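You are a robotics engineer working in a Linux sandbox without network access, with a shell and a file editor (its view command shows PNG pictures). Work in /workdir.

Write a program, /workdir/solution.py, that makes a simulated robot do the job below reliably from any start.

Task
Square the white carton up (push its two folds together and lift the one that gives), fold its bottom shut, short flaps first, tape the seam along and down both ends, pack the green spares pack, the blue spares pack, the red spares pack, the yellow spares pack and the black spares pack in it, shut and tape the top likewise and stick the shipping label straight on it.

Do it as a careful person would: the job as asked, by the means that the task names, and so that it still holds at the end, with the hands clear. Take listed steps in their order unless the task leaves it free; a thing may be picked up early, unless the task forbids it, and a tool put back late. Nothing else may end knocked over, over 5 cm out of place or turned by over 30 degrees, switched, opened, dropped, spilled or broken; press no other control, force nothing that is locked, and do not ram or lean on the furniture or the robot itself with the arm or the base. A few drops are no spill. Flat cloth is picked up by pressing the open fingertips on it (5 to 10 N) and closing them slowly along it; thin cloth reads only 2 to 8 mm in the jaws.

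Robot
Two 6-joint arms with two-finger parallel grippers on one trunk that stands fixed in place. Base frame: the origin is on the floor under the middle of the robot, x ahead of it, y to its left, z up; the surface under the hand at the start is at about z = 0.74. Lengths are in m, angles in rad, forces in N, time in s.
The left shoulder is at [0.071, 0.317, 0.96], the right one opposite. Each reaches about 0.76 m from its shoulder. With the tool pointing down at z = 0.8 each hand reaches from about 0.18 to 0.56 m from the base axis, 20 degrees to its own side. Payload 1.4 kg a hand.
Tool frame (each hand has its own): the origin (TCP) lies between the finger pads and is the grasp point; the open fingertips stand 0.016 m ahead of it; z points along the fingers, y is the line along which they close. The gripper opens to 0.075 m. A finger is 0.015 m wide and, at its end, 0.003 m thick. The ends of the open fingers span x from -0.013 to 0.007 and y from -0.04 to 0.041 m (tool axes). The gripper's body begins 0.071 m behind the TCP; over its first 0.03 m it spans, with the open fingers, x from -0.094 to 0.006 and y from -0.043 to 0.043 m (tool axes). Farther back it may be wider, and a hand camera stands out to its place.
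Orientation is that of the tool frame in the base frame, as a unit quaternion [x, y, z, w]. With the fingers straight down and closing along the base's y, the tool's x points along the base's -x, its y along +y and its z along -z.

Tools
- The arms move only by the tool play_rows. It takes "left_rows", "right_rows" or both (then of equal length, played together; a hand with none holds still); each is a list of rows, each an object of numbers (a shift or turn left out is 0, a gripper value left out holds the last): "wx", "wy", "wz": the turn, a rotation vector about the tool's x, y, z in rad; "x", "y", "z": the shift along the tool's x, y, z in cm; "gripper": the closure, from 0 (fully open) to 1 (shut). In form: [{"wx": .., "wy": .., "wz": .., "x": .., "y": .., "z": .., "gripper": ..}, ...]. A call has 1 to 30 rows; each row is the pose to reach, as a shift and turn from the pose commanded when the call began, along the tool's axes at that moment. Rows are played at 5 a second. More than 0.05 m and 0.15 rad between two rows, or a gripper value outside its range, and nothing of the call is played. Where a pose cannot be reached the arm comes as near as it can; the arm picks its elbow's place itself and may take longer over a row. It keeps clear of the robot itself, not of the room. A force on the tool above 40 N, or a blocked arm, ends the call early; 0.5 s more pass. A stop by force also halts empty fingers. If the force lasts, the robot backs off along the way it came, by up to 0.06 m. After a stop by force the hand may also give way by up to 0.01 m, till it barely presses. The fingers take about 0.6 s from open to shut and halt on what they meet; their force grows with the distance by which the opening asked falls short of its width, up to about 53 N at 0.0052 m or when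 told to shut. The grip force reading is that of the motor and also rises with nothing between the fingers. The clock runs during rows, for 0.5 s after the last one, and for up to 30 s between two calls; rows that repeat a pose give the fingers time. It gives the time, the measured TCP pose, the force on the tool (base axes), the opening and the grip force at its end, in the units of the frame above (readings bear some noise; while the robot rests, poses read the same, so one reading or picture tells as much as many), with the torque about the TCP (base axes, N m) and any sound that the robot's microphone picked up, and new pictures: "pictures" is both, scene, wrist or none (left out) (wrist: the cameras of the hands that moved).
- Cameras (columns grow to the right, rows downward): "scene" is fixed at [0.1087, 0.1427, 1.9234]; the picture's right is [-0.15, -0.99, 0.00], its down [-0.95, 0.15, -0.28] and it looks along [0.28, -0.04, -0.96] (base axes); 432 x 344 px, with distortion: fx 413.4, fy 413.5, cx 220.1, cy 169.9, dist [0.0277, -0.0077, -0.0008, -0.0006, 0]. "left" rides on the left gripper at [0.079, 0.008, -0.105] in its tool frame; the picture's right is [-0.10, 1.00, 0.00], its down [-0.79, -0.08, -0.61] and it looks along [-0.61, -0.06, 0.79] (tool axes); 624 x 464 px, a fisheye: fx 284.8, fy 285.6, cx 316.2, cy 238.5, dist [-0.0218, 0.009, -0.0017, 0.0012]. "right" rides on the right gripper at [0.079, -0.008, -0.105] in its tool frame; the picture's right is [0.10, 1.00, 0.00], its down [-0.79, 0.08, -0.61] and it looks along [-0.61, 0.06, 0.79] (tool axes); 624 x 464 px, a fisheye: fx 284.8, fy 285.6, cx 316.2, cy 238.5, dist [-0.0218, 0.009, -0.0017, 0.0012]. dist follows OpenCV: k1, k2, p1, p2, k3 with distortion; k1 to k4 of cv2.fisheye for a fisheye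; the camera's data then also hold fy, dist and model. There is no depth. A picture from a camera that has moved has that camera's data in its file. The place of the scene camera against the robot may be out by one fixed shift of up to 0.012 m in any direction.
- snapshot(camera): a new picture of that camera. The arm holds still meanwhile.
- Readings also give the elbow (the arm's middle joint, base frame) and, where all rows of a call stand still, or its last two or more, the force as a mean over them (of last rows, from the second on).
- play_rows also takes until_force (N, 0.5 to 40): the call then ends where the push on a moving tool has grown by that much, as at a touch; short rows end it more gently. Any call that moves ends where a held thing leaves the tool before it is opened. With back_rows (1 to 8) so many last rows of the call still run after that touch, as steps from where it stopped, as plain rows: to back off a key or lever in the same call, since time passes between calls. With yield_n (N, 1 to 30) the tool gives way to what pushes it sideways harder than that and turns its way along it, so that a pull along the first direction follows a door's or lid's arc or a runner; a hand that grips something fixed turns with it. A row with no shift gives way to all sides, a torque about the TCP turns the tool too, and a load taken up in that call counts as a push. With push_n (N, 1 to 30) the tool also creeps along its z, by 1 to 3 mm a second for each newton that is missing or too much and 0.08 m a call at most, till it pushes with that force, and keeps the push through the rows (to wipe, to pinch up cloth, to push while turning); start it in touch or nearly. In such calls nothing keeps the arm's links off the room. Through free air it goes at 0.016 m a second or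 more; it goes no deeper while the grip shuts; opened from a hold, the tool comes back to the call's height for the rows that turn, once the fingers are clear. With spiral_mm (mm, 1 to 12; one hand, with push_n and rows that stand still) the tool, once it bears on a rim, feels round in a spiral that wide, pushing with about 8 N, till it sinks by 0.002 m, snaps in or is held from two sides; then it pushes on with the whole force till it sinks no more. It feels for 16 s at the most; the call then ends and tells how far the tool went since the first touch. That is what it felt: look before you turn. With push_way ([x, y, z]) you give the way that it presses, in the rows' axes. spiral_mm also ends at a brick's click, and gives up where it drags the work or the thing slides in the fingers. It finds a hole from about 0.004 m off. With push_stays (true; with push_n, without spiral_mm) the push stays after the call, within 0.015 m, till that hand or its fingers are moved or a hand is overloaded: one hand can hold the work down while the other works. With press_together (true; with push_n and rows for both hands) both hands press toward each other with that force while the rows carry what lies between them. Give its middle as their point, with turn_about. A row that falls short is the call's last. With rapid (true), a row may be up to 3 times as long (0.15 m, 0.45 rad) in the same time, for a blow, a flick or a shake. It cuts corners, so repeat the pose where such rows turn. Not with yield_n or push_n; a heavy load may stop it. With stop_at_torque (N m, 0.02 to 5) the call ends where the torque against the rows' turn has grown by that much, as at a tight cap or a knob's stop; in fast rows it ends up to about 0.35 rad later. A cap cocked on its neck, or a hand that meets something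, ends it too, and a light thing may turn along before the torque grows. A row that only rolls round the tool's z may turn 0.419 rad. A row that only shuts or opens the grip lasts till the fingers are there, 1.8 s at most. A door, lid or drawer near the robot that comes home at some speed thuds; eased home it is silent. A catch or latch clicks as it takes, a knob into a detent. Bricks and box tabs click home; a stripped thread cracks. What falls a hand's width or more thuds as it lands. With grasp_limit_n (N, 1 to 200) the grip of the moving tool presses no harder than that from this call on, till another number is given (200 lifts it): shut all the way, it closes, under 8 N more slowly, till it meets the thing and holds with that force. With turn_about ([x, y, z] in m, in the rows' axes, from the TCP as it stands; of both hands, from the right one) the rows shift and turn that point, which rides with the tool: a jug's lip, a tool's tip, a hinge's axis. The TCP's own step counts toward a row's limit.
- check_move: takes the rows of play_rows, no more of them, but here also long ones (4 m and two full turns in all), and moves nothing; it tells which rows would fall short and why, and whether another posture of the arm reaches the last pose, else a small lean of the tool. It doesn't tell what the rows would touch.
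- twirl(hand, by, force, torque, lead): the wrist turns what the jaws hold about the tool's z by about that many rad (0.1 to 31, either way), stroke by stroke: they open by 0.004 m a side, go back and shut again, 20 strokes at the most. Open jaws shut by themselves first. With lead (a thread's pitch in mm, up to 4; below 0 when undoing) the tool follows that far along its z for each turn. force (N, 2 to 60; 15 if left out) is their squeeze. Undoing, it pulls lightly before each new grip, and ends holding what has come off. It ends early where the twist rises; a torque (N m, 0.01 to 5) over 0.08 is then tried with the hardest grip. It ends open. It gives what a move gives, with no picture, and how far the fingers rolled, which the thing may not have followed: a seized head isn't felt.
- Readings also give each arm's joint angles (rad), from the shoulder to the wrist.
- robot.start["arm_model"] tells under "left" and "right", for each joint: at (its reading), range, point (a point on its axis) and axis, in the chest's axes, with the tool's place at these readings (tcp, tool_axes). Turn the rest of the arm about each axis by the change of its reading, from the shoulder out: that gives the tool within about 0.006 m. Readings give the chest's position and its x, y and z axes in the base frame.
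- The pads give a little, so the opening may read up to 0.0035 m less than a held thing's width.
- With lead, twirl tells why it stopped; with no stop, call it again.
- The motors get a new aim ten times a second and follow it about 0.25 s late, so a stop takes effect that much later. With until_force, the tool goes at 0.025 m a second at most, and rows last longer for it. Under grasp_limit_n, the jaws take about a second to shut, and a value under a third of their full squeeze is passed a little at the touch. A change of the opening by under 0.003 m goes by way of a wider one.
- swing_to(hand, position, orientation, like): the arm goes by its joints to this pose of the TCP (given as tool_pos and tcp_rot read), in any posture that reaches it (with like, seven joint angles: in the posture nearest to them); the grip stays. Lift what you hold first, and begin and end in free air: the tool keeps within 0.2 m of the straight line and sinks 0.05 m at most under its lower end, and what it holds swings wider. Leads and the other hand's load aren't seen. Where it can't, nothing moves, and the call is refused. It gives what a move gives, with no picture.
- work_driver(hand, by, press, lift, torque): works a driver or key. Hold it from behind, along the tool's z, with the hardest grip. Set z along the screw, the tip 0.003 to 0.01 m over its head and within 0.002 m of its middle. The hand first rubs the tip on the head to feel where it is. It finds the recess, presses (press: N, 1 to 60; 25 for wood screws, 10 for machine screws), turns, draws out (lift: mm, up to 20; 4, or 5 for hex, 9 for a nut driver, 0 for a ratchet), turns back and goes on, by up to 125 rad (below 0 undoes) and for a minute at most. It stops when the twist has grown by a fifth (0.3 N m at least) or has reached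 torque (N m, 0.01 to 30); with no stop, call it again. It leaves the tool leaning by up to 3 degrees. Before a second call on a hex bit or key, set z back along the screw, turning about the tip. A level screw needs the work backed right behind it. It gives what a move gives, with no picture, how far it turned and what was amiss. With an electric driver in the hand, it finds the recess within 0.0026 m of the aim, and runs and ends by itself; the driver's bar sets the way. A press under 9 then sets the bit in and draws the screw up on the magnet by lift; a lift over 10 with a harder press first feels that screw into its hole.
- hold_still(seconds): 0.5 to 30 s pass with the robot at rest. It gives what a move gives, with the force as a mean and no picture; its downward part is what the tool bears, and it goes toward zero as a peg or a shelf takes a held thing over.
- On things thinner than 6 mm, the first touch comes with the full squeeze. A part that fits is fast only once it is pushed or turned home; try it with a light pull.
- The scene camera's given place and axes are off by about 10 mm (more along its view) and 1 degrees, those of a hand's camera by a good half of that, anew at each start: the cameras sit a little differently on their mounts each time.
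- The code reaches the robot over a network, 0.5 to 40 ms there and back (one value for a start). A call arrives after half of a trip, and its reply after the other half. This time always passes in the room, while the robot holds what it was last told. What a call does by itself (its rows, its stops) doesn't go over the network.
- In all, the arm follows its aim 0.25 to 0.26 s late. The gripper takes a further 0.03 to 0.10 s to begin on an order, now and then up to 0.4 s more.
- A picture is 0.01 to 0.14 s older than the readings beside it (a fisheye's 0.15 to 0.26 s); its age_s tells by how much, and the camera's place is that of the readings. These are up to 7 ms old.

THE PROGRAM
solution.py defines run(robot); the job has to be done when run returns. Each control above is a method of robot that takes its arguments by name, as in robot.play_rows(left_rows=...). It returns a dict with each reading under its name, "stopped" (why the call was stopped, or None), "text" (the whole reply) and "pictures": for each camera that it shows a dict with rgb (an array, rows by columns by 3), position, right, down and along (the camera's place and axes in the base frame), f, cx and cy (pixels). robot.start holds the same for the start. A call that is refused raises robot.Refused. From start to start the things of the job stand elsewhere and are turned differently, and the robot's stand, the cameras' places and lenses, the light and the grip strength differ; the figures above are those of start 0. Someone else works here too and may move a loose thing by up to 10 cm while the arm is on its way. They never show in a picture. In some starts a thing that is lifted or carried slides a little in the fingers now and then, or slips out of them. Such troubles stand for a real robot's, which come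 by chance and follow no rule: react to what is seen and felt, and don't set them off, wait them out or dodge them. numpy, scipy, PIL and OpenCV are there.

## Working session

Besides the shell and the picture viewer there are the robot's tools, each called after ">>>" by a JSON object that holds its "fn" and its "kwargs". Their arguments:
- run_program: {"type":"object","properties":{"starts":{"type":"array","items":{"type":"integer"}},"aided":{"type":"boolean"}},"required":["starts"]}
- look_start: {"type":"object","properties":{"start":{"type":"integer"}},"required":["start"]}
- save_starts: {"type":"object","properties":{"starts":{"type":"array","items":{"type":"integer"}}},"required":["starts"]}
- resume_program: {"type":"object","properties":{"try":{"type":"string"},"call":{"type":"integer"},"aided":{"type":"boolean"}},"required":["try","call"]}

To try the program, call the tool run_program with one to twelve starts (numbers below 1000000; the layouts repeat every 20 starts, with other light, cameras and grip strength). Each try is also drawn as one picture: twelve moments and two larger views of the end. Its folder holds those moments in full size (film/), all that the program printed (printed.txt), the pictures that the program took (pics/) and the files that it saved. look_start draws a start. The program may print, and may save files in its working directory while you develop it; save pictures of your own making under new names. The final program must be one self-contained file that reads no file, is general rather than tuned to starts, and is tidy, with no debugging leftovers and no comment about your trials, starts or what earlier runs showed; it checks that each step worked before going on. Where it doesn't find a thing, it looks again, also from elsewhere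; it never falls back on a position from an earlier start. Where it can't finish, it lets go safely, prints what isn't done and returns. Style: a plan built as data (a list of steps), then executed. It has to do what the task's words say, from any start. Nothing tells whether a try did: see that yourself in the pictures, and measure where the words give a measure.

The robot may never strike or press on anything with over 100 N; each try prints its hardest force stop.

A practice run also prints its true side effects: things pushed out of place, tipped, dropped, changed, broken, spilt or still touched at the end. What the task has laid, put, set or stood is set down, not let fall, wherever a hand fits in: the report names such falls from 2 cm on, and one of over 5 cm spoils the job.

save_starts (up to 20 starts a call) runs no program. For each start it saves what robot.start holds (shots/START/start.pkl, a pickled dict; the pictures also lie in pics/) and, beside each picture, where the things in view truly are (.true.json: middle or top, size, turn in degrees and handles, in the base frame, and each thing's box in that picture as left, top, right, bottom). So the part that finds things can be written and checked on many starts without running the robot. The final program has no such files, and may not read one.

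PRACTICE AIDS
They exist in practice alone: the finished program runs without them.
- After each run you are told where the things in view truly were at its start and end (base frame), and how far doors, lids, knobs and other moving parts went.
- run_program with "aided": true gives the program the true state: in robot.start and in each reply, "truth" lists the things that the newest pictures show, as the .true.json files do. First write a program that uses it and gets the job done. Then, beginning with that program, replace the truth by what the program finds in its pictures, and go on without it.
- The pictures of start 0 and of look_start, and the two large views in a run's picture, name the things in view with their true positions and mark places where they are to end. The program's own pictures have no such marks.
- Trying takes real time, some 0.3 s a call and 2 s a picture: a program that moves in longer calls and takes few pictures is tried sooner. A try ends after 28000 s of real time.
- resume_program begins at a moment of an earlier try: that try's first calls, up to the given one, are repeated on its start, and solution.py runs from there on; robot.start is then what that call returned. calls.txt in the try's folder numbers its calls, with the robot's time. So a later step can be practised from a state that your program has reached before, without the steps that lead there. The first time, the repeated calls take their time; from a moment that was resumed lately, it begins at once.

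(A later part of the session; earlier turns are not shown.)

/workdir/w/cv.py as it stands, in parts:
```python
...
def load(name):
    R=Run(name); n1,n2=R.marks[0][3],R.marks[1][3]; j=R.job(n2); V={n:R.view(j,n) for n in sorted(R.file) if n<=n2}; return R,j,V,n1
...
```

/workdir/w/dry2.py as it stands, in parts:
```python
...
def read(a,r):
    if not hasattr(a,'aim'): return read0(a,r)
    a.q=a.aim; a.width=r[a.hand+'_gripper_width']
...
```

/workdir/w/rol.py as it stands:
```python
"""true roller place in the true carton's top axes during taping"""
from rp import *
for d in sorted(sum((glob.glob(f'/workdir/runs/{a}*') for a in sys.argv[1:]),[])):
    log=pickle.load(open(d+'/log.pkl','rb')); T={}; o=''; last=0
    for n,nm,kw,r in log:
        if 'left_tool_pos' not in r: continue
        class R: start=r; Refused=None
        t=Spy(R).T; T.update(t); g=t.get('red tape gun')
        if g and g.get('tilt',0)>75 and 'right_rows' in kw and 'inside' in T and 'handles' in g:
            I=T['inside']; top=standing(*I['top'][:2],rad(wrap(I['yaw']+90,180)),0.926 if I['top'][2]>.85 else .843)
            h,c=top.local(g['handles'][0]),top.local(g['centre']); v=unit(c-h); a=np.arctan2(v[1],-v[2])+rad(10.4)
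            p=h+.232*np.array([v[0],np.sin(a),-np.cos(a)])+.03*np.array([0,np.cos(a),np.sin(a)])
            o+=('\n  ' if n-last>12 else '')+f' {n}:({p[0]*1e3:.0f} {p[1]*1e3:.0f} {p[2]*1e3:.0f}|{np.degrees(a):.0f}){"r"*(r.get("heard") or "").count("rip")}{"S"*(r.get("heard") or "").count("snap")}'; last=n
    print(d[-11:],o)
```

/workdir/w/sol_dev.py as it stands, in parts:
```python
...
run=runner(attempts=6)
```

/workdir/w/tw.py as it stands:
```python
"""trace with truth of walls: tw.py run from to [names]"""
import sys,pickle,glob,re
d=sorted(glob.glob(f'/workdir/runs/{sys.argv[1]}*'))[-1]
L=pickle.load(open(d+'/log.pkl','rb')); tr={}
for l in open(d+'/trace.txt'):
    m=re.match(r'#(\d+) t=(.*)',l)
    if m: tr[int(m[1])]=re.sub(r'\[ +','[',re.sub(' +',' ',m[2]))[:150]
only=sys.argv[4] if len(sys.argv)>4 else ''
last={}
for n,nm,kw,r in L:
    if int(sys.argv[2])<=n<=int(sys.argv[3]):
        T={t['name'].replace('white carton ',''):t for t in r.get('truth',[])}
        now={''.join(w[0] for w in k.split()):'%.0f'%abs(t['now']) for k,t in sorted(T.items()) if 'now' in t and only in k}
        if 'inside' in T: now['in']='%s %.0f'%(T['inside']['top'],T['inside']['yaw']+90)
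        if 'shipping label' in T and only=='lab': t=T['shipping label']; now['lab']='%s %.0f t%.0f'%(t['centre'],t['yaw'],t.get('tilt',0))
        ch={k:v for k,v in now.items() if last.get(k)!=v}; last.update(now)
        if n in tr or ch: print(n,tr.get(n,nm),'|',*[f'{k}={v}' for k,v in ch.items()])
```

```bash
cd /workdir/w; python - <<'E'
import subprocess,re,numpy as np,glob
t=subprocess.run('python rol.py 104',shell=True,capture_output=True,text=True).stdout
for l in t.split('\n'):
    if 'start' in l: ro=re.findall(r'roller (\S+)',open(f'/workdir/runs/{l.strip()}/trace.txt').read()); print('\n'+l[-3:],end='')
    P=re.findall(r'(\d+):\((\S+) (\S+) (\S+)\|(\S+?)\)',l)
    if P: print(' | seen',*ro[:2],'true',*[p[1] for p in P],end=''); ro=ro[2:]
E
echo; python tw.py 104_start95 474 498 zzz | cut -c1-135; python rol.py 104_start95 | tail -1;  python tw.py 104_start88 234 250 zzz | cut -c1-135; python - <<'E'
import pickle
for n,nm,kw,r in pickle.load(open('/workdir/runs/104_start88/log.pkl','rb')):
    if 236<=n<=262 and 'right_tool_pos' in r: 
        g=[(t['centre'],t.get('tilt'),t.get('handles')) for t in r.get('truth',[]) if 'gun' in t['name']]
        if g or r.get('heard'): print(n,r['clock'],r['right_tool_pos'],r['right_gripper_width'],g,r.get('heard'))
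E
```

```text
85  | seen 0.0 0.0 true 0 5 4 5 4 3 4 -6 -9 11 | seen 0.0 0.0 true 5 -5 -1 1 -0 -0 -3 -2 -4 -2 3
87  | seen 0.0 0.0 true 1 1 1 -1 4 -0 5 7 7 4 6 | seen 0.0 0.0 true -3 -3 -2 8 4 4 2 4 5 6
88  | seen 0.0 true -35 2 -27 -27 -18 -19 -19 -19 -19 -18 -19 -19 -19 -19 -16 -16 -16 -16 -16 -18 -15 -15 -15 -15 -15 -4 -4 -4 -4 -6 -8 -8 -8 -8 -5 -6 -6 -6 -6 -6 -6 -6 -8 -6 -6 -6 -6 -6 -6 -8 -7 -7 -7 -7 -8 -7 -7 -7 -9 -7 -7 -7 -7 -7 -7 -7 -7 -7 -7 -7 -7 -7 -7 -7 -7 -9 -7 -7 -7 -7 -7 -7 -7 -7 -7 -10 -9 -9 -9 -9 -9 -9 -9 -9 -9 -9 -9 -9 -9 -9 -9 -11 -11 -11 -11 -11 -9 -11 -11 -11
89  | seen 0.0 0.0 true -1 -3 -1 -3 -3 2 2 -4 -2 13 | seen 0.0 0.0 true 10 18 18 9 0 -8 -9 -6 -6 -5
91  | seen 0.0 0.0 true -5 -2 -3 1 -2 -1 -1 -0 -0 8 | seen 0.0 0.0 true -7 -3 -4 -1 -3 -9 -11 -5 -8 -2
92  | seen 0.0 0.0 true -1 3 2 2 1 0 2 3 -1 5 | seen 0.0 0.0 true -4 2 1 0 -1 -2 -2 0 1 3
93  | seen 0.0 0.0 true -3 -3 -2 -0 -1 2 1 0 1 10 | seen 0.0 0.0 true -7 -8 -6 -0 -3 -2 -3 -1 -1 4
95  | seen 0.0 0.0 true -24 -5 -4 -2 -1 -1 1 1 2 2 12 | seen 0.0 0.0 true -29 26 32 30 34 31 29 25 30 28 31
97  | seen 0.0 0.0 true -9 -8 -8 -5 -8 -2 -4 -9 -9 -0 | seen 0.0 0.0 true -11 -6 -4 -2 -4 -9 -8 -8 -6 -2
98  | seen 0.0 0.0 true -3 -3 -3 -4 -5 -3 -5 -10 -10 -2 | seen 0.0 0.0 true -9 -6 -7 -6 -9 -10 -10 -12 -9 -6
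474 snapshot | in=[0.469, -0.098, 0.748] -1
475 965 tape_seam:322 L e[-1 0 -3] F[6 -2 0] w75.0 m0.55  |
476 968 stand_by:268 L e[-2 2 0] F[2 0 2] w0.0 m0.65  |
477 play_rows | in=[0.468, -0.098, 0.748] -2
478 977 tape_seam:324 R e[7 13 -2] F[-2 -4 5] w21.8 m0.41  |
479 981 tape_seam:325 L e[-1 5 -1] F[0 0 1] w0.0 m0.54  |
480 983 tape_seam:326 L e[0 4 -1] F[-2 5 24] w0.0 m0.61  |
482 992 roll:274 R e[-1 2 1] F[-3 -7 -2] w21.8 m0.29 L e[0 5 -2] F[-1 6 24] w0.0 m0.61  |
483 993 tape_seam:328 L e[-1 -1 0] F[0 1 -2] w0.0 m0.54  |
484 997 stand_by:268 L e[0 -1 3] F[2 0 2] w0.0 m0.65  |
485 1000 tape_seam:330 R e[1 3 5] F[-3 -6 -4] w21.8 m0.44  |
486 1008 put:88 R e[0 0 0] F[-3 1 8] w22.2 m0.43 stopped in row 30 (right hand): the force on the tool passed its limit at 46 N (the re
488 1011 rest:36 L e[0 -2 0] F[2 -1 0] w0.0 m0.15  |
490 1013 put:88 R e[0 0 0] F[0 0 -3] w22.0 m0.44 stopped in row 3 (right hand): the force on the tool passed its limit at 43 N (the rea
492 1014 rest:36 L e[0 0 0] F[-3 0 -2] w0.0 m0.15  |
494 1016 put:88 R e[15 -14 10] F[-4 0 6] w21.7 m0.42  | in=[0.498, -0.196, 0.748] -10
495 1018 put:90 R e[-21 -5 0] F[-3 -1 7] w21.8 m0.42  | in=[0.501, -0.197, 0.748] -8
496 1019 put:93 R e[-4 -2 0] F[-1 0 2] w46.9 m0.42  |
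497 1020 put:94 R e[4 2 -1] F[0 -1 -2] w46.9 m0.42  |
498 1022 rest:36 R e[3 0 0] F[0 0 -2] w46.9 m0.17  |
   465:(-29 -81 131|11) 466:(26 -131 25|15) 469:(32 -167 -67|11) 470:(30 -141 -70|14) 471:(34 -78 13|15) 472:(31 30 12|32) 477:(29 87 15|-44) 478:(25 90 16|-65) 481:(30 132 -42|-54) 482:(28 140 -56|-54) 485:(31 237 -38|-16)
234 snapshot | in=[0.474, -0.079, 0.921] 2
235 456 take:70 R e[-4 -1 1] F[0 0 2] w46.9 m0.20  |
236 457 take:72 R e[-2 0 0] F[-1 1 0] w21.9 m0.20  |
237 458 take:76 R e[2 -1 0] F[0 1 -8] w21.8 m0.20  |
239 467 tape_seam:313 R e[-3 1 1] F[0 0 -2] w21.8 m0.60  |
242 470 tape_seam:315 R e[13 1 21] F[0 0 2] w0.0 m0.31 thud  | in=[0.473, -0.078, 0.921] 2
243 471 roll:274 R e[0 0 0] F[1 1 -3] w0.0 m0.23 L e[0 0 0] F[0 1 13] w74.6 m0.24 stopped in row 2 (right hand): the held thing left th
245 473 let_go:123 L e[0 0 4] F[-2 2 6] w74.9 m0.24  |
246 475 let_go:124 L e[1 -4 0] F[1 -1 0] w74.6 m0.21  | in=[0.47, -0.052, 0.921] 4
247 swing_to | in=[0.469, -0.052, 0.921] 5
248 479 rest:36 L e[-1 -1 0] F[2 -1 2] w74.6 m0.22 R e[5 1 0] F[-1 0 -2] w0.0 m0.21  | in=[0.468, -0.049, 0.921] 5
250 485 recover:235 R e[-5 1 6] F[-1 1 6] w0.0 m0.23  |
236 457.2 [0.3378, -0.2963, 0.7712] 0.0219 [([0.369, -0.338, 0.769], 0, [[0.321, -0.256, 0.769]])] None
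237 458.3 [0.3402, -0.2969, 0.8067] 0.0218 [([0.371, -0.337, 0.803], 1, [[0.322, -0.255, 0.804]])] None
238 465.6 [0.4654, -0.2643, 1.1741] 0.0218 [([0.466, -0.276, 1.107], 82, [[0.48, -0.27, 1.201]])] None
239 467.0 [0.4735, -0.2932, 1.1496] 0.0218 [([0.483, -0.297, 1.081], 91, [[0.483, -0.304, 1.175]])] None
240 468.0 [0.4735, -0.2932, 1.1495] 0.0218 [([0.483, -0.297, 1.08], 91, [[0.483, -0.304, 1.175]])] None
242 470.5 [0.4757, -0.3119, 1.0848] 0.0 [] thud
248 479.4 [0.2706, -0.3278, 0.9918] 0.0 [([0.522, -0.405, 0.789], 90, [[0.564, -0.489, 0.772]])] None
249 484.0 [0.4615, -0.2537, 0.902] 0.0 [([0.522, -0.405, 0.789], 90, [[0.564, -0.489, 0.772]])] None
250 485.0 [0.4793, -0.2569, 0.9059] 0.0 [([0.533, -0.404, 0.793], 90, [[0.576, -0.488, 0.783]])] None
251 486.0 [0.4831, -0.2618, 0.9021] 0.0 [([0.531, -0.4, 0.796], 90, [[0.574, -0.485, 0.792]])] None
253 487.5 [0.4307, -0.2969, 0.9743] 0.0 [([0.537, -0.408, 0.789], 90, [[0.583, -0.489, 0.772]])] None
254 488.5 [0.4277, -0.2953, 0.9739] 0.0 [([0.537, -0.408, 0.789], 90, [[0.583, -0.489, 0.772]])] None
256 493.3 [0.3067, -0.2958, 0.8746] 0.0 [([0.537, -0.408, 0.789], 90, [[0.583, -0.489, 0.772]])] None
260 503.4 [0.2669, -0.3315, 0.9923] 0.0 [([0.537, -0.408, 0.789], 90, [[0.583, -0.489, 0.772]])] None
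261 507.9 [0.463, -0.2558, 0.9012] 0.0 [([0.537, -0.408, 0.789], 90, [[0.583, -0.489, 0.772]])] None
262 508.8 [0.4803, -0.2607, 0.9024] 0.0 [([0.534, -0.403, 0.795], 90, [[0.578, -0.487, 0.791]])] None
```

```bash
cd /workdir; ls; ls src w; wc -l src/*.py; cat w/rp.py; cat src/dev2.py
```

```text
pics
runs
shots
solution.py
src
start0
w
src:
__pycache__
a_base.py
b_body.py
b_rig.py
c_cam.py
d_see.py
dev.py
dev2.py
e_world.py
f_plan.py
g_eyes.py
h_poses.py
i_layout.py
j_job.py
k_table.py
l_carton.py
m_label.py
n_run.py

w:
__pycache__
a.png
all.png
anc.py
anc2.py
anc3.py
anc4.py
anc5.py
anc6.py
anc7.py
anc8.py
b.png
body.py
build.py
c.png
c.py
cal.py
cal0.pkl
cal12.pkl
cal19.pkl
cal2.py
cal3.py
cal4.py
cal5.py
cal7.pkl
calb0.pkl
calb12.pkl
calb19.pkl
calb7.pkl
common.py
cv.py
dry.py
dry2.out
dry2.py
dry3.py
e.py
e1.py
e2.py
e3.py
e4.py
e5.py
ed.py
errors.pkl
ex.py
exp_aim.py
exp_body.py
exp_inhand.py
exp_label.py
exp_long.py
exp_meet.py
exp_square.py
exp_turn.py
fitarm.py
fitarm2.py
fitarm3.py
fitarm4.py
fitcases.py
inh.py
ins.py
ins2.py
ins3.py
k.py
k49.py
lay.py
layouts.pkl
lg.py
m.py
meet.pkl
meet.py
meet2.py
mkfit.py
mklay.py
off.py
ortho.py
pics.py
pics2.py
q.py
rol.py
rol2.py
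rooms.py
rp.py
s0.png
sag.py
show.py
slips.py
sol_dev.py
src_old
src_old2
st.py
sv.py
sv2.py
t.py
t1.py
tab.py
tp.py
tr.py
tw.py
u.py
unroll.py
   105 src/a_base.py
    79 src/b_body.py
   205 src/b_rig.py
    29 src/c_cam.py
   181 src/d_see.py
    61 src/dev.py
    74 src/dev2.py
   213 src/e_world.py
   176 src/f_plan.py
   194 src/g_eyes.py
   182 src/h_poses.py
   165 src/i_layout.py
   128 src/j_job.py
   249 src/k_table.py
   334 src/l_carton.py
    63 src/m_label.py
    52 src/n_run.py
  2490 total
"""offline replay of a run's views"""
import sys; sys.path[:0]=['/workdir/src','/workdir/w']
from dev2 import *
import json
class Run:
    def __init__(s,name):
        s.d=d=sorted(glob.glob(f'/workdir/runs/{name}*'))[-1]; s.log=pickle.load(open(d+'/log.pkl','rb')); s.marks=pickle.load(open(d+'/job.pkl','rb'))
        snaps=[e for e in s.log if e[1]=='snapshot']; fs=sorted(glob.glob(d+'/pics/*.png'),key=lambda f:int(os.path.basename(f).split('_')[0]))[-len(snaps):]
        s.file={e[0]:f for e,f in zip(snaps,fs)}; s.hand={e[0]:e[2]['camera'] for e in snaps}
    def job(s,n):
        m=[m for m in s.marks if m[3]<=n] or s.marks[:1]; j=upgrade(pickle.loads(m[-1][2])); j.rig.robot=s; [a.__dict__.setdefault('astray',False) for a in j.arms]; return j
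    def truth(s,n):
        class R: start={'truth':[t for e in s.log if e[0]<=n for t in e[3].get('truth',[])]}; Refused=None
        return {**s.marks[0][4],**Spy(R).T}
    def snapshot(s,camera): return {'pictures':{camera:s.pic}}
    def view(s,j,n):
        j.rig.note(dict([e[3] for e in s.log if e[0]<=n and 'clock' in e[3] and 'left_tool_pos' in e[3]][-1],stopped=None,text='')); f=s.file[n]
        s.pic=json.load(open(f[:-4]+'.json')); s.pic['rgb']=cv2.imread(f)[...,::-1]; s.pic.setdefault('f',s.pic.get('fx')); s.n=n; j.rig.settled=True
        return j.eyes.view(getattr(j,s.hand[n]))
def wire(im,v,corners,col):
    for a,b in corners[v.silhouette(corners)]: cv2.polylines(im,[np.int32(v.pixels(np.linspace(a,b,12))*8)],0,col,1,cv2.LINE_AA,3)
def bgr(v): return np.ascontiguousarray(v.rgb[...,::-1])
def out(ims,cols=2,sc=.8):
    ims=[cv2.resize(i if i.ndim==3 else cv2.cvtColor(i,8),None,fx=sc,fy=sc,interpolation=cv2.INTER_AREA) for i in ims]
    while len(ims)%cols: ims.append(ims[0]*0)
    cv2.imwrite('/workdir/w/a.png',np.vstack([np.hstack(ims[i:i+cols]) for i in range(0,len(ims),cols)]))
def true_pack(T,c): p=make_pack(c); p.frame=standing(*T[c]['centre'][:2],rad(T[c]['yaw'])); return p
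def showfit(j,V):
    ims=[]; C=j.carton
    filled=[corners_of(box,0.012) for name,thing in j.things.items() if name!='table' for box in thing.boxes()]
    tt=j.things["table"].frame(block([*2*(HALF_TABLE-.06),0]))
    for v in V:
        im=bgr(v); o=C.outlines[0]
        ins=v.within(C.frame(C.solids[0]))&v.clear; tn=v.maps['table'].astype(int)-v.maps['wall']
        if C.raised(): ins&=~v.cover(np.vstack(C.raised()))
        bes=v.cover(tt)&v.cover(C.frame(resting((0.5,0.7,0.3))))&~v.cover(*filled)&v.clear
        im[(ins&(tn>100))>0]=(0,255,0); im[(bes&(tn<-150))>0]=(255,0,255)
        wire(im,v,C.frame(o[0]),(0,0,255)); e,r=v.edges(C.frame,o,6)
        for u in v.pixels(v.p+r@v.R.T): cv2.circle(im,np.int32(u+.5).tolist(),1,(255,255,0),-1)
        ims.append(im)
    return ims
"""development runner: runs steps of PLAN with logging, checkpoints for resume"""
from n_run import *
from dev import Spy,sys,time,pickle,glob,os,traceback
import copy as cp, g_eyes, b_rig, io
def key(r): return np.r_[r['clock']*.0002,r['left_tool_pos'],r['right_tool_pos'],r['left_gripper_width'],r['right_gripper_width']]
def freeze(job):
    r,l,v=job.rig.robot,job.rig.last,job.__dict__.pop('first_views',None); job.rig.robot=job.rig.last=None
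    b=pickle.dumps(job); job.rig.robot,job.rig.last,job.first_views=r,l,v; return b
def diff(f,p,yaw,per=360): return '(%+.0f %+.0f %+.1f)'%(*(1000*(f.p[:2]-np.array(p)[:2])),wrap(np.degrees(f.yaw)-yaw,per))
LOG=io.StringIO()
def log(*a): print(*a,file=LOG)
def where(): return next((f'{f.name}:{f.lineno}' for f in traceback.extract_stack()[::-1] if os.path.basename(f.filename)[:2] in('k_','l_','m_','j_') and f.name not in('move','go')),'')
def instrument(S):
    if hasattr(Rig,'_play'): return
    Rig._play,Eyes._misfit,search0,fit0=Rig.play,Eyes.misfit,g_eyes.search,g_eyes.fit
    def play(g,paths,**k):
        try: g._play(paths,**k)
        finally:
            r=g.last; log(f'#{g.robot.n} t={r["clock"]:.0f} {where()}',*[f'{a.hand[0].upper()} e{((a.where(a.goal.point)-a.goal.spot)*1000).round().astype(int)} F{np.round(r[a.hand+"_contact_force"]).astype(int)} w{a.width*1000:.1f} m{a.margin(a.goal):.2f}' for a in paths],r.get('heard',''),r['stopped'] or '')
    def misfit(e,v,c,*a): m=e._misfit(v,c,*a); log(f'   #{e.rig.robot.n} misfit {m:.3f}',c.stance,c.slant,c.frame.p[:2],'%.1f'%np.degrees(c.frame.yaw)); return m
    def search(*a): r=search0(*a); log('   search %.2f'%r[0],a[1][0][0]); return r
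    def fit(v,t,re,*a): r=fit0(v,t,re,*a); LOG.write(f'   fit {r} {len(v)}'+'\n'*(re is CLOSE or len(v)>5)); return r
    taped0=Eyes.taped
    def taped(*a): r=taped0(*a); log('   taped %.2f'%r); return r
    Eyes.taped=taped; ro0=Eyes.roller_offset
    def ro(*a): r=ro0(*a); log('   roller %.1f'%(r*1000)); return r
    Eyes.roller_offset=ro
    Rig.play,Eyes.misfit,g_eyes.search,g_eyes.fit=play,misfit,search,fit
def state(S,job):
    T=S.T; o=''
    for n,t in job.things.items():
        if n in PACKS and n in T: o+=n[:3]+diff(t.frame,T[n]['centre'],T[n]['yaw'],180)
        if n=='gun' and 'handles' in T.get('red tape gun',{}): o+=' gun'+diff(t.frame,T['red tape gun']['handles'][0],T['red tape gun']['yaw'])
        if n=='feeder' and 'shipping label' in T: o+=' lab'+diff(t.frame,T['shipping label']['centre'],T['shipping label']['yaw']+90)
        if n=='carton' and t.stance in('on flaps','upright') and 'inside' in T: o+=' box'+diff(t.frame,T['inside']['top'],T['inside']['yaw']+90,180)
    return o+' '+' '.join(''.join(w[0] for w in n.split())+f"={t['now']:.0f}" for n,t in sorted(T.items()) if 'now' in t and t['n']>=S.n-3)
def upgrade(job):
    job.__dict__.setdefault('label_hold',None); job.__dict__.setdefault('blocked',[]); job.stowed=job.stowed if isinstance(job.stowed,dict) else dict(zip(PACKS,job.stowed)); t=job.things.get('table')
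    if t and abs(t.centre[1]+.1)<1e-6: job.things['table']=make_table(); job.things['table'].frame=t.frame.then([*HALF_TABLE,0])
    [a.__dict__.setdefault('refused',[]) for a in job.arms]
    job.__dict__.setdefault('tape_runs',[])
    return job
def runner(until=99,extra=None,attempts=1,skip=(),before=None):
    def run(robot):
        S=Spy(robot); S.say=log; instrument(S); marks=[]; first=0
        if robot.start.get('clock',0)>0:
            best=(9,None)
            for f in sorted(glob.glob('/workdir/runs/*/job.pkl'))[-40:]:
                for k,*a in pickle.load(open(f,'rb')):
                    d=np.abs(k-key(robot.start)).max()
                    if d<=best[0]: best=(d,a)
            if best[0]>.003: print('NO MATCH',best[0])
            first,b,S.n,T=best[1]; job=upgrade(pickle.loads(b)); S.T={**T,**S.T}; job.rig.robot=S; [a.__dict__.setdefault('astray',False) for a in job.arms]; job.rig.note(robot.start)
            if 'carton' in job.things and job.carton.stance=='flat': job.carton.slant=2
            job.eyes.__dict__.setdefault('doubted',None); job.__dict__.setdefault('fallen',{}); job.__dict__.setdefault('stowed',[])
            first=[s[0] for s in PLAN].index(first)+1
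        else: job=Job(S); job.rig.last=robot.start
        try:
            if before: before(S,job)
            for i,(what,action,*args) in list(enumerate(PLAN))[first:until]:
                if i in skip: continue
                for k in range(attempts):
                    job.retrying=k>0
                    try: action(job,*args); break
                    except Trouble as e:
                        if k==attempts-1: raise
                        print('TROUBLE',S.n,i,e); log('TROUBLE',e); any(attempt(job,recover) for _ in range(4))
                marks.append((key(job.rig.last),what,freeze(job),S.n,dict(S.T)))
                log(f'== {i} {what}',state(S,job)); print(S.n,end=' ')
            if extra: extra(S,job)
        except Exception: print('\n',[f'{f.name}:{f.lineno}' for f in traceback.extract_tb(sys.exc_info()[2])][1:],repr(sys.exc_info()[1])[:200])
        finally:
            pickle.dump(marks,open('job.pkl','wb')); pickle.dump(S.log,open('log.pkl','wb')); open('trace.txt','w').write(LOG.getvalue()); print('t',job.rig.last['clock'],'real',round(time.time()-S.t0))
    return run
```

```bash
cd /workdir; cat src/g_eyes.py
```

```text
from d_see import *
from f_plan import *

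USUAL_ERRORS = np.r_[0.006, 0.01, 0.012, 0.06, 0.025, 0.04, [0.02] * 3, [0.006] * 3, [0.01] * 3]
TIP_CORNERS = np.array([[0.0058, side * 0.039, 0.0155] for side in (-1, 1)])
WIDE, CLOSE = (40, 28, 18, 10, 6, 4), (12, 7, 4)
MISFIT = 0.025


class Eyes:
    """Looks with the hands' cameras and keeps the places of the things up to date."""

    def __init__(self, planner):
        self.planner, self.rig, self.things = planner, planner.rig, planner.things
        self.table_colours, self.doubted = {}, None

    def view(self, arm):
        """A new picture by this hand, once it has come to rest, with the robot masked out."""
        self.rig.settle()
        picture = self.rig.robot.snapshot(camera=arm.hand)["pictures"][arm.hand]
        if arm not in self.table_colours:
            self.table_colours[arm] = table_colour(Camera(picture, *arm.camera(arm.q)))
        view = View(arm, picture, self.table_colours[arm])
        own, other = (self.planner.outline(each, each.q) for each in (arm, self.rig.other(arm)))
        view.hide_balls(np.r_[own[UPPER_ARM], other])
        view.hide(corners_of(TRUNK[0]))
        fingers = np.split(own[FINGERS], 2)
        for part in (*fingers, np.r_[fingers[0][-3:], fingers[1][-3:], own[FINGERS.stop:][:6]]):
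            view.hide((part[:, None, :3] + (part[:, None, 3:] + 0.002) * block(2)).reshape(-1, 3))
        return view

    def look(self, arms, target, distance=0.32, slope=55, swing=0, spread=0.0):
        """Views of a point, or of one beside it for each hand, from about this far, this steeply and this much from the hand's own side."""
        changes = sorted(product((0, 1, 2, -1), (0, 1, -1, 2), (0, 1, -1, 2, -2), (0, 2, -2)), key=np.linalg.norm)
        options = [(distance + 0.04 * d, slope + 10 * s, swing + 20 * w, 20 * r) for d, s, w, r in changes]
        goals, partner = {}, () if len(arms) == 2 else None
        for arm in arms:
            aim = lambda *option: [self.planner.viewpoint(arm, target + Y * arm.side * spread, *option)]
            goals[arm] = aim(*self.planner.choose(arm, "look", options, aim, partner=partner))[0]
            partner = self.planner.posed(arm, goals[arm])
        self.planner.go(goals)
        return [self.view(arm) for arm in arms]

    def fingertips(self, views):
        """The pixels of a hand's open fingertips: the ends of what stays dark in all of its views."""
        light = np.max([view.log[..., 1] for view in views], axis=0)
        tips = []
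        for u, v in views[0].pixels(Frame(*views[0].arm.pose(views[0].q))(TIP_CORNERS)).astype(int) - 35:
            rows, columns = np.nonzero(cv2.resize(light[v:v + 70, u:u + 70], None, fx=4, fy=4, interpolation=cv2.INTER_CUBIC) < -0.45)
            if not len(rows):
                raise Trouble("a fingertip does not show in its hand's pictures")
            tips.append([u + (columns[rows < rows.min() + 6].mean() - 1.5) / 4, v + (rows.min() - 1.5) / 4])
        return np.array(tips)

    def calibrate(self, views, things, reaches):
        """Find how each arm's readings and camera are off, from varied views of the same things."""
        own = {arm: [view for view in views if view.arm is arm] for arm in self.rig.arms}
        tips = {arm: self.fingertips(own[arm]) for arm in own}
        middles = {arm: arm_base(arm.hand) + [0.3, 0, -0.15] for arm in own}

        def place_cameras(errors):
            doubts = []
            for arm, arm_errors in zip(own, np.split(errors, 2)):
                arm.errors = arm_errors
                for view in own[arm]:
                    view.p, view.R = arm.camera(view.q)
                doubts += [arm.errors / USUAL_ERRORS, (view.pixels(Frame(*arm.pose(view.q))(TIP_CORNERS)) - tips[arm]).ravel() / 0.6,
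                           (arm.pose(joints_for(arm.hand, middles[arm], DOWN)[0])[0] - middles[arm]) / 0.002]
            return np.concatenate(doubts)

        matches = fit(views, things, reaches, np.concatenate([arm.errors for arm in own]), place_cameras)
        for arm in own:
            arm.goal = Goal(*arm.pose(arm.aim))
        return matches

    def spot(self, thing, views, low, high, yaws=None):
        """Place a thing where the views show it within an area; gives how well they do, or 0."""
        match, frame = search(views, thing.pattern, low, high, rad(thing.yaws if yaws is None else yaws))
        seen = thing.moved(frame)
        edges = match >= 0.48 and (fit(views, [seen], CLOSE)[0] if thing.outlines else 8)
        if edges < 8:
            return 0
        thing.frame = seen.frame
        return match * edges

    def find(self, arm, name):
        """Look for a thing, whichever way up, round its last place, from one side after another; gives the views that show it."""
        thing, last = self.things[name], self.things[name].frame
        for distance, slope, swing, within in ((0.28, 65, 0, 0.13), (0.38, 60, 40, 0.25), (0.4, 55, -30, 0.4)):
            views = self.look([arm], last(thing.centre), distance, slope, swing)
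            scores = {guise: self.spot(guise, views, last.p[:2] - within, last.p[:2] + within) for guise in overturned(name) or [thing]}
            if max(scores.values()) > 9:
                vars(thing).update(vars(max(scores, key=scores.get)))
                return views
        raise Trouble(f"the {name} is not to be seen")

    def find_inside(self, arm, colour, levels):
        """A pack as it lies in the open carton, on one of these levels, placed in the carton's axes; None if it is not there."""
        carton = self.things["carton"].frame
        for swing in (0, 60):
            views = self.look([arm], carton.p, 0.38, 80, swing)
            found = []
            for pack, level in product(overturned(colour), levels):
                pattern = [*pack.pattern[:2], ("not " + colour, pack.size[2], patch(*pack.size[:2] / 2 + 0.012, rim=0.006))]
                found.append((*search(views, [(look, height + level, points) for look, height, points in pattern],
                                      carton.p[:2] - [0.07, 0.11], carton.p[:2] + [0.07, 0.11], rad(range(0, 180, 10))), pack, level))
            match, frame, pack, level = max(found, key=lambda each: each[0])
            if match > 0.5:
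                pack.frame = Frame(carton.local(frame.p) + UP * level, carton.R.T @ frame.R)
                return pack

    def confirm(self, arm, name):
        """See from where the hand is that a thing is still there, and exactly where."""
        thing = self.things[name]
        if not self.spot(thing, [self.view(arm)], thing.frame.p[:2] - 0.015, thing.frame.p[:2] + 0.015, np.degrees(thing.frame.yaw) + np.arange(-12, 13, 4)):
            self.find(arm, name)
            raise Trouble(f"the {name} was not where it had been")

    def misfit(self, views, carton, slack=0.0):
        """How much of the views contradicts a supposed carton: table seen in it, and card seen beside it."""
        filled = [corners_of(box, 0.012 + slack) for name, thing in {**self.things, "carton": carton}.items() if name != "table" for box in thing.boxes()]
        table_top = self.things["table"].frame(block([*2 * (HALF_TABLE - 0.06), 0]))
        body = carton.frame(carton.solids[0] - slack * np.sign(carton.solids[0] - carton.centre) * [1, 1, 0])
        wrong, area = 0, 2000
        for view in views:
            inside = view.within(body) & view.clear
            if carton.raised():
                inside &= ~view.cover(np.vstack(carton.raised()))
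            beside = view.cover(table_top) & view.cover(carton.frame(resting((0.5, 0.7, 0.3)))) & ~view.cover(*filled) & view.clear
            tableness = view.maps["table"].astype(int) - view.maps["wall"]
            amiss = inside & (tableness > 100) | beside & (tableness < -150)
            wrong += np.sum(cv2.erode(amiss, np.ones((5, 5))))
            area += np.sum(inside)
        return wrong / area

    def match_carton(self, views, carton, shift):
        """How many points of a carton's outline match the views once it is fitted to them from beside its place, and that fit."""
        carton = carton.but(frame=carton.frame.then([*shift, 0]))
        matches = fit(views, [carton], WIDE)[0]
        return matches * (self.misfit(views, carton) < MISFIT), carton

    def find_carton(self, arms=None, others=()):
        """Look at the carton from one side after another, till it is found as supposed or as one of the others; gives the views."""
        supposed = self.things["carton"]
        for distance, slope, swing in ((0.42, 55, 20), (0.46, 60, 45), (0.46, 65, -10)):
            views = self.look(arms or self.rig.arms, supposed.frame(supposed.centre * [1, 1, 0]), distance, slope, swing, 0.05)
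            for shift in sorted(product((0, -0.08, 0.08), repeat=2), key=np.linalg.norm):
                matches, carton = max((self.match_carton(views, carton, shift) for carton in (supposed, *others)),
                                      key=lambda match: match[0] * (1.3 if match[1].stance == supposed.stance else 1))
                if matches >= 20 * len(views):
                    self.things["carton"] = carton
                    return views
        raise Trouble(f"the carton is not to be seen as it should be ({supposed.stance})")

    def confirm_carton(self, *arms):
        """See from where the hands are that the carton is still there, unless a better look has since settled that doubt."""
        carton = self.things["carton"]
        settled = self.doubted not in (None, carton) and carton.off(self.doubted) < 0.008
        if not settled and self.misfit([self.view(arm) for arm in arms], carton, 0.006) > MISFIT:
            self.doubted = carton
            raise Trouble("the carton was not where it had been")

    def roller_offset(self, arm, along, height):
        """How far the tape on the gun's roller is to the side of the seam, seen by a hand that looks along the seam; 0 if it does not show."""
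        view, top, across = self.view(arm), self.things["carton"].top, np.arange(-0.062, 0.062, 0.0005)
        tape = across[view.sample(top(grid(across, height + np.linspace(0, 0.01, 6), along + 0.012)[..., [0, 2, 1]]), view.map("tape")).mean(1) > 100]
        light = view.sample(top(grid(across, along + np.linspace(0.035, 0.08, 16), SKIN)), view.log[..., 1].copy()).mean(1, keepdims=True)
        dark = cv2.morphologyEx(light, cv2.MORPH_BLACKHAT, np.ones((17, 1)))[:, 0] * (np.abs(across) < 0.016)
        seam = across[np.argmax(dark)] if dark.max() > 0.06 else 0
        return tape.mean() - seam if len(tape) and 0.04 < np.ptp(tape) < 0.06 else 0

    def taped(self, views):
        """The least share of the seam, and of a stretch down either end, that the views show covered with tape."""
        top, shares = self.things["carton"].top, []
        stretches = [(UP, grid([-0.006, 0.006], np.linspace(-0.115, 0.115, 47), SKIN))]
        stretches += [(way, grid([-0.006, 0.006], -np.linspace(0.008, 0.04, 9), way[1] * (HALF_LENGTH + SKIN))[..., [0, 2, 1]]) for way in (Y, -Y)]
        for normal, points in stretches:
            seen = np.array([view.shows("tape", top(points)) for view in views if (top.local(view.p) - points[0, 0]) @ normal > 0.03])
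            seen = seen[np.isfinite(seen)]
            shares.append(np.mean(seen > 0.4) if len(seen) else 0)
        return min(shares)

    def label_slant(self, views):
        """The angle, in degrees, between the carton's edges and the lines of print on its top."""
        points = grid(np.arange(-0.08, 0.08, 0.001), np.arange(-0.11, 0.11, 0.001), SKIN)
        angles, sharpness, area = np.arange(-45, 45.0), 0, 0
        for view in views:
            light, clear = (view.sample(self.things["carton"].top(points), image) for image in (view.log[..., 0].copy(), view.clear))
            ink = points[(cv2.morphologyEx(light, cv2.MORPH_BLACKHAT, np.ones((11, 11))) > 0.18) & (clear > 0)]
            lines = [np.histogram(ink @ rz(rad(angle))[:, 1], np.arange(-0.1505, 0.15, 0.002))[0] for angle in angles]
            sharpness, area = sharpness + np.sum(np.diff(lines) ** 2, axis=1), max(area, len(ink))
        if area < 400:
            raise Trouble("the label does not show on the carton")
        return angles[np.argmax(sharpness)]
```

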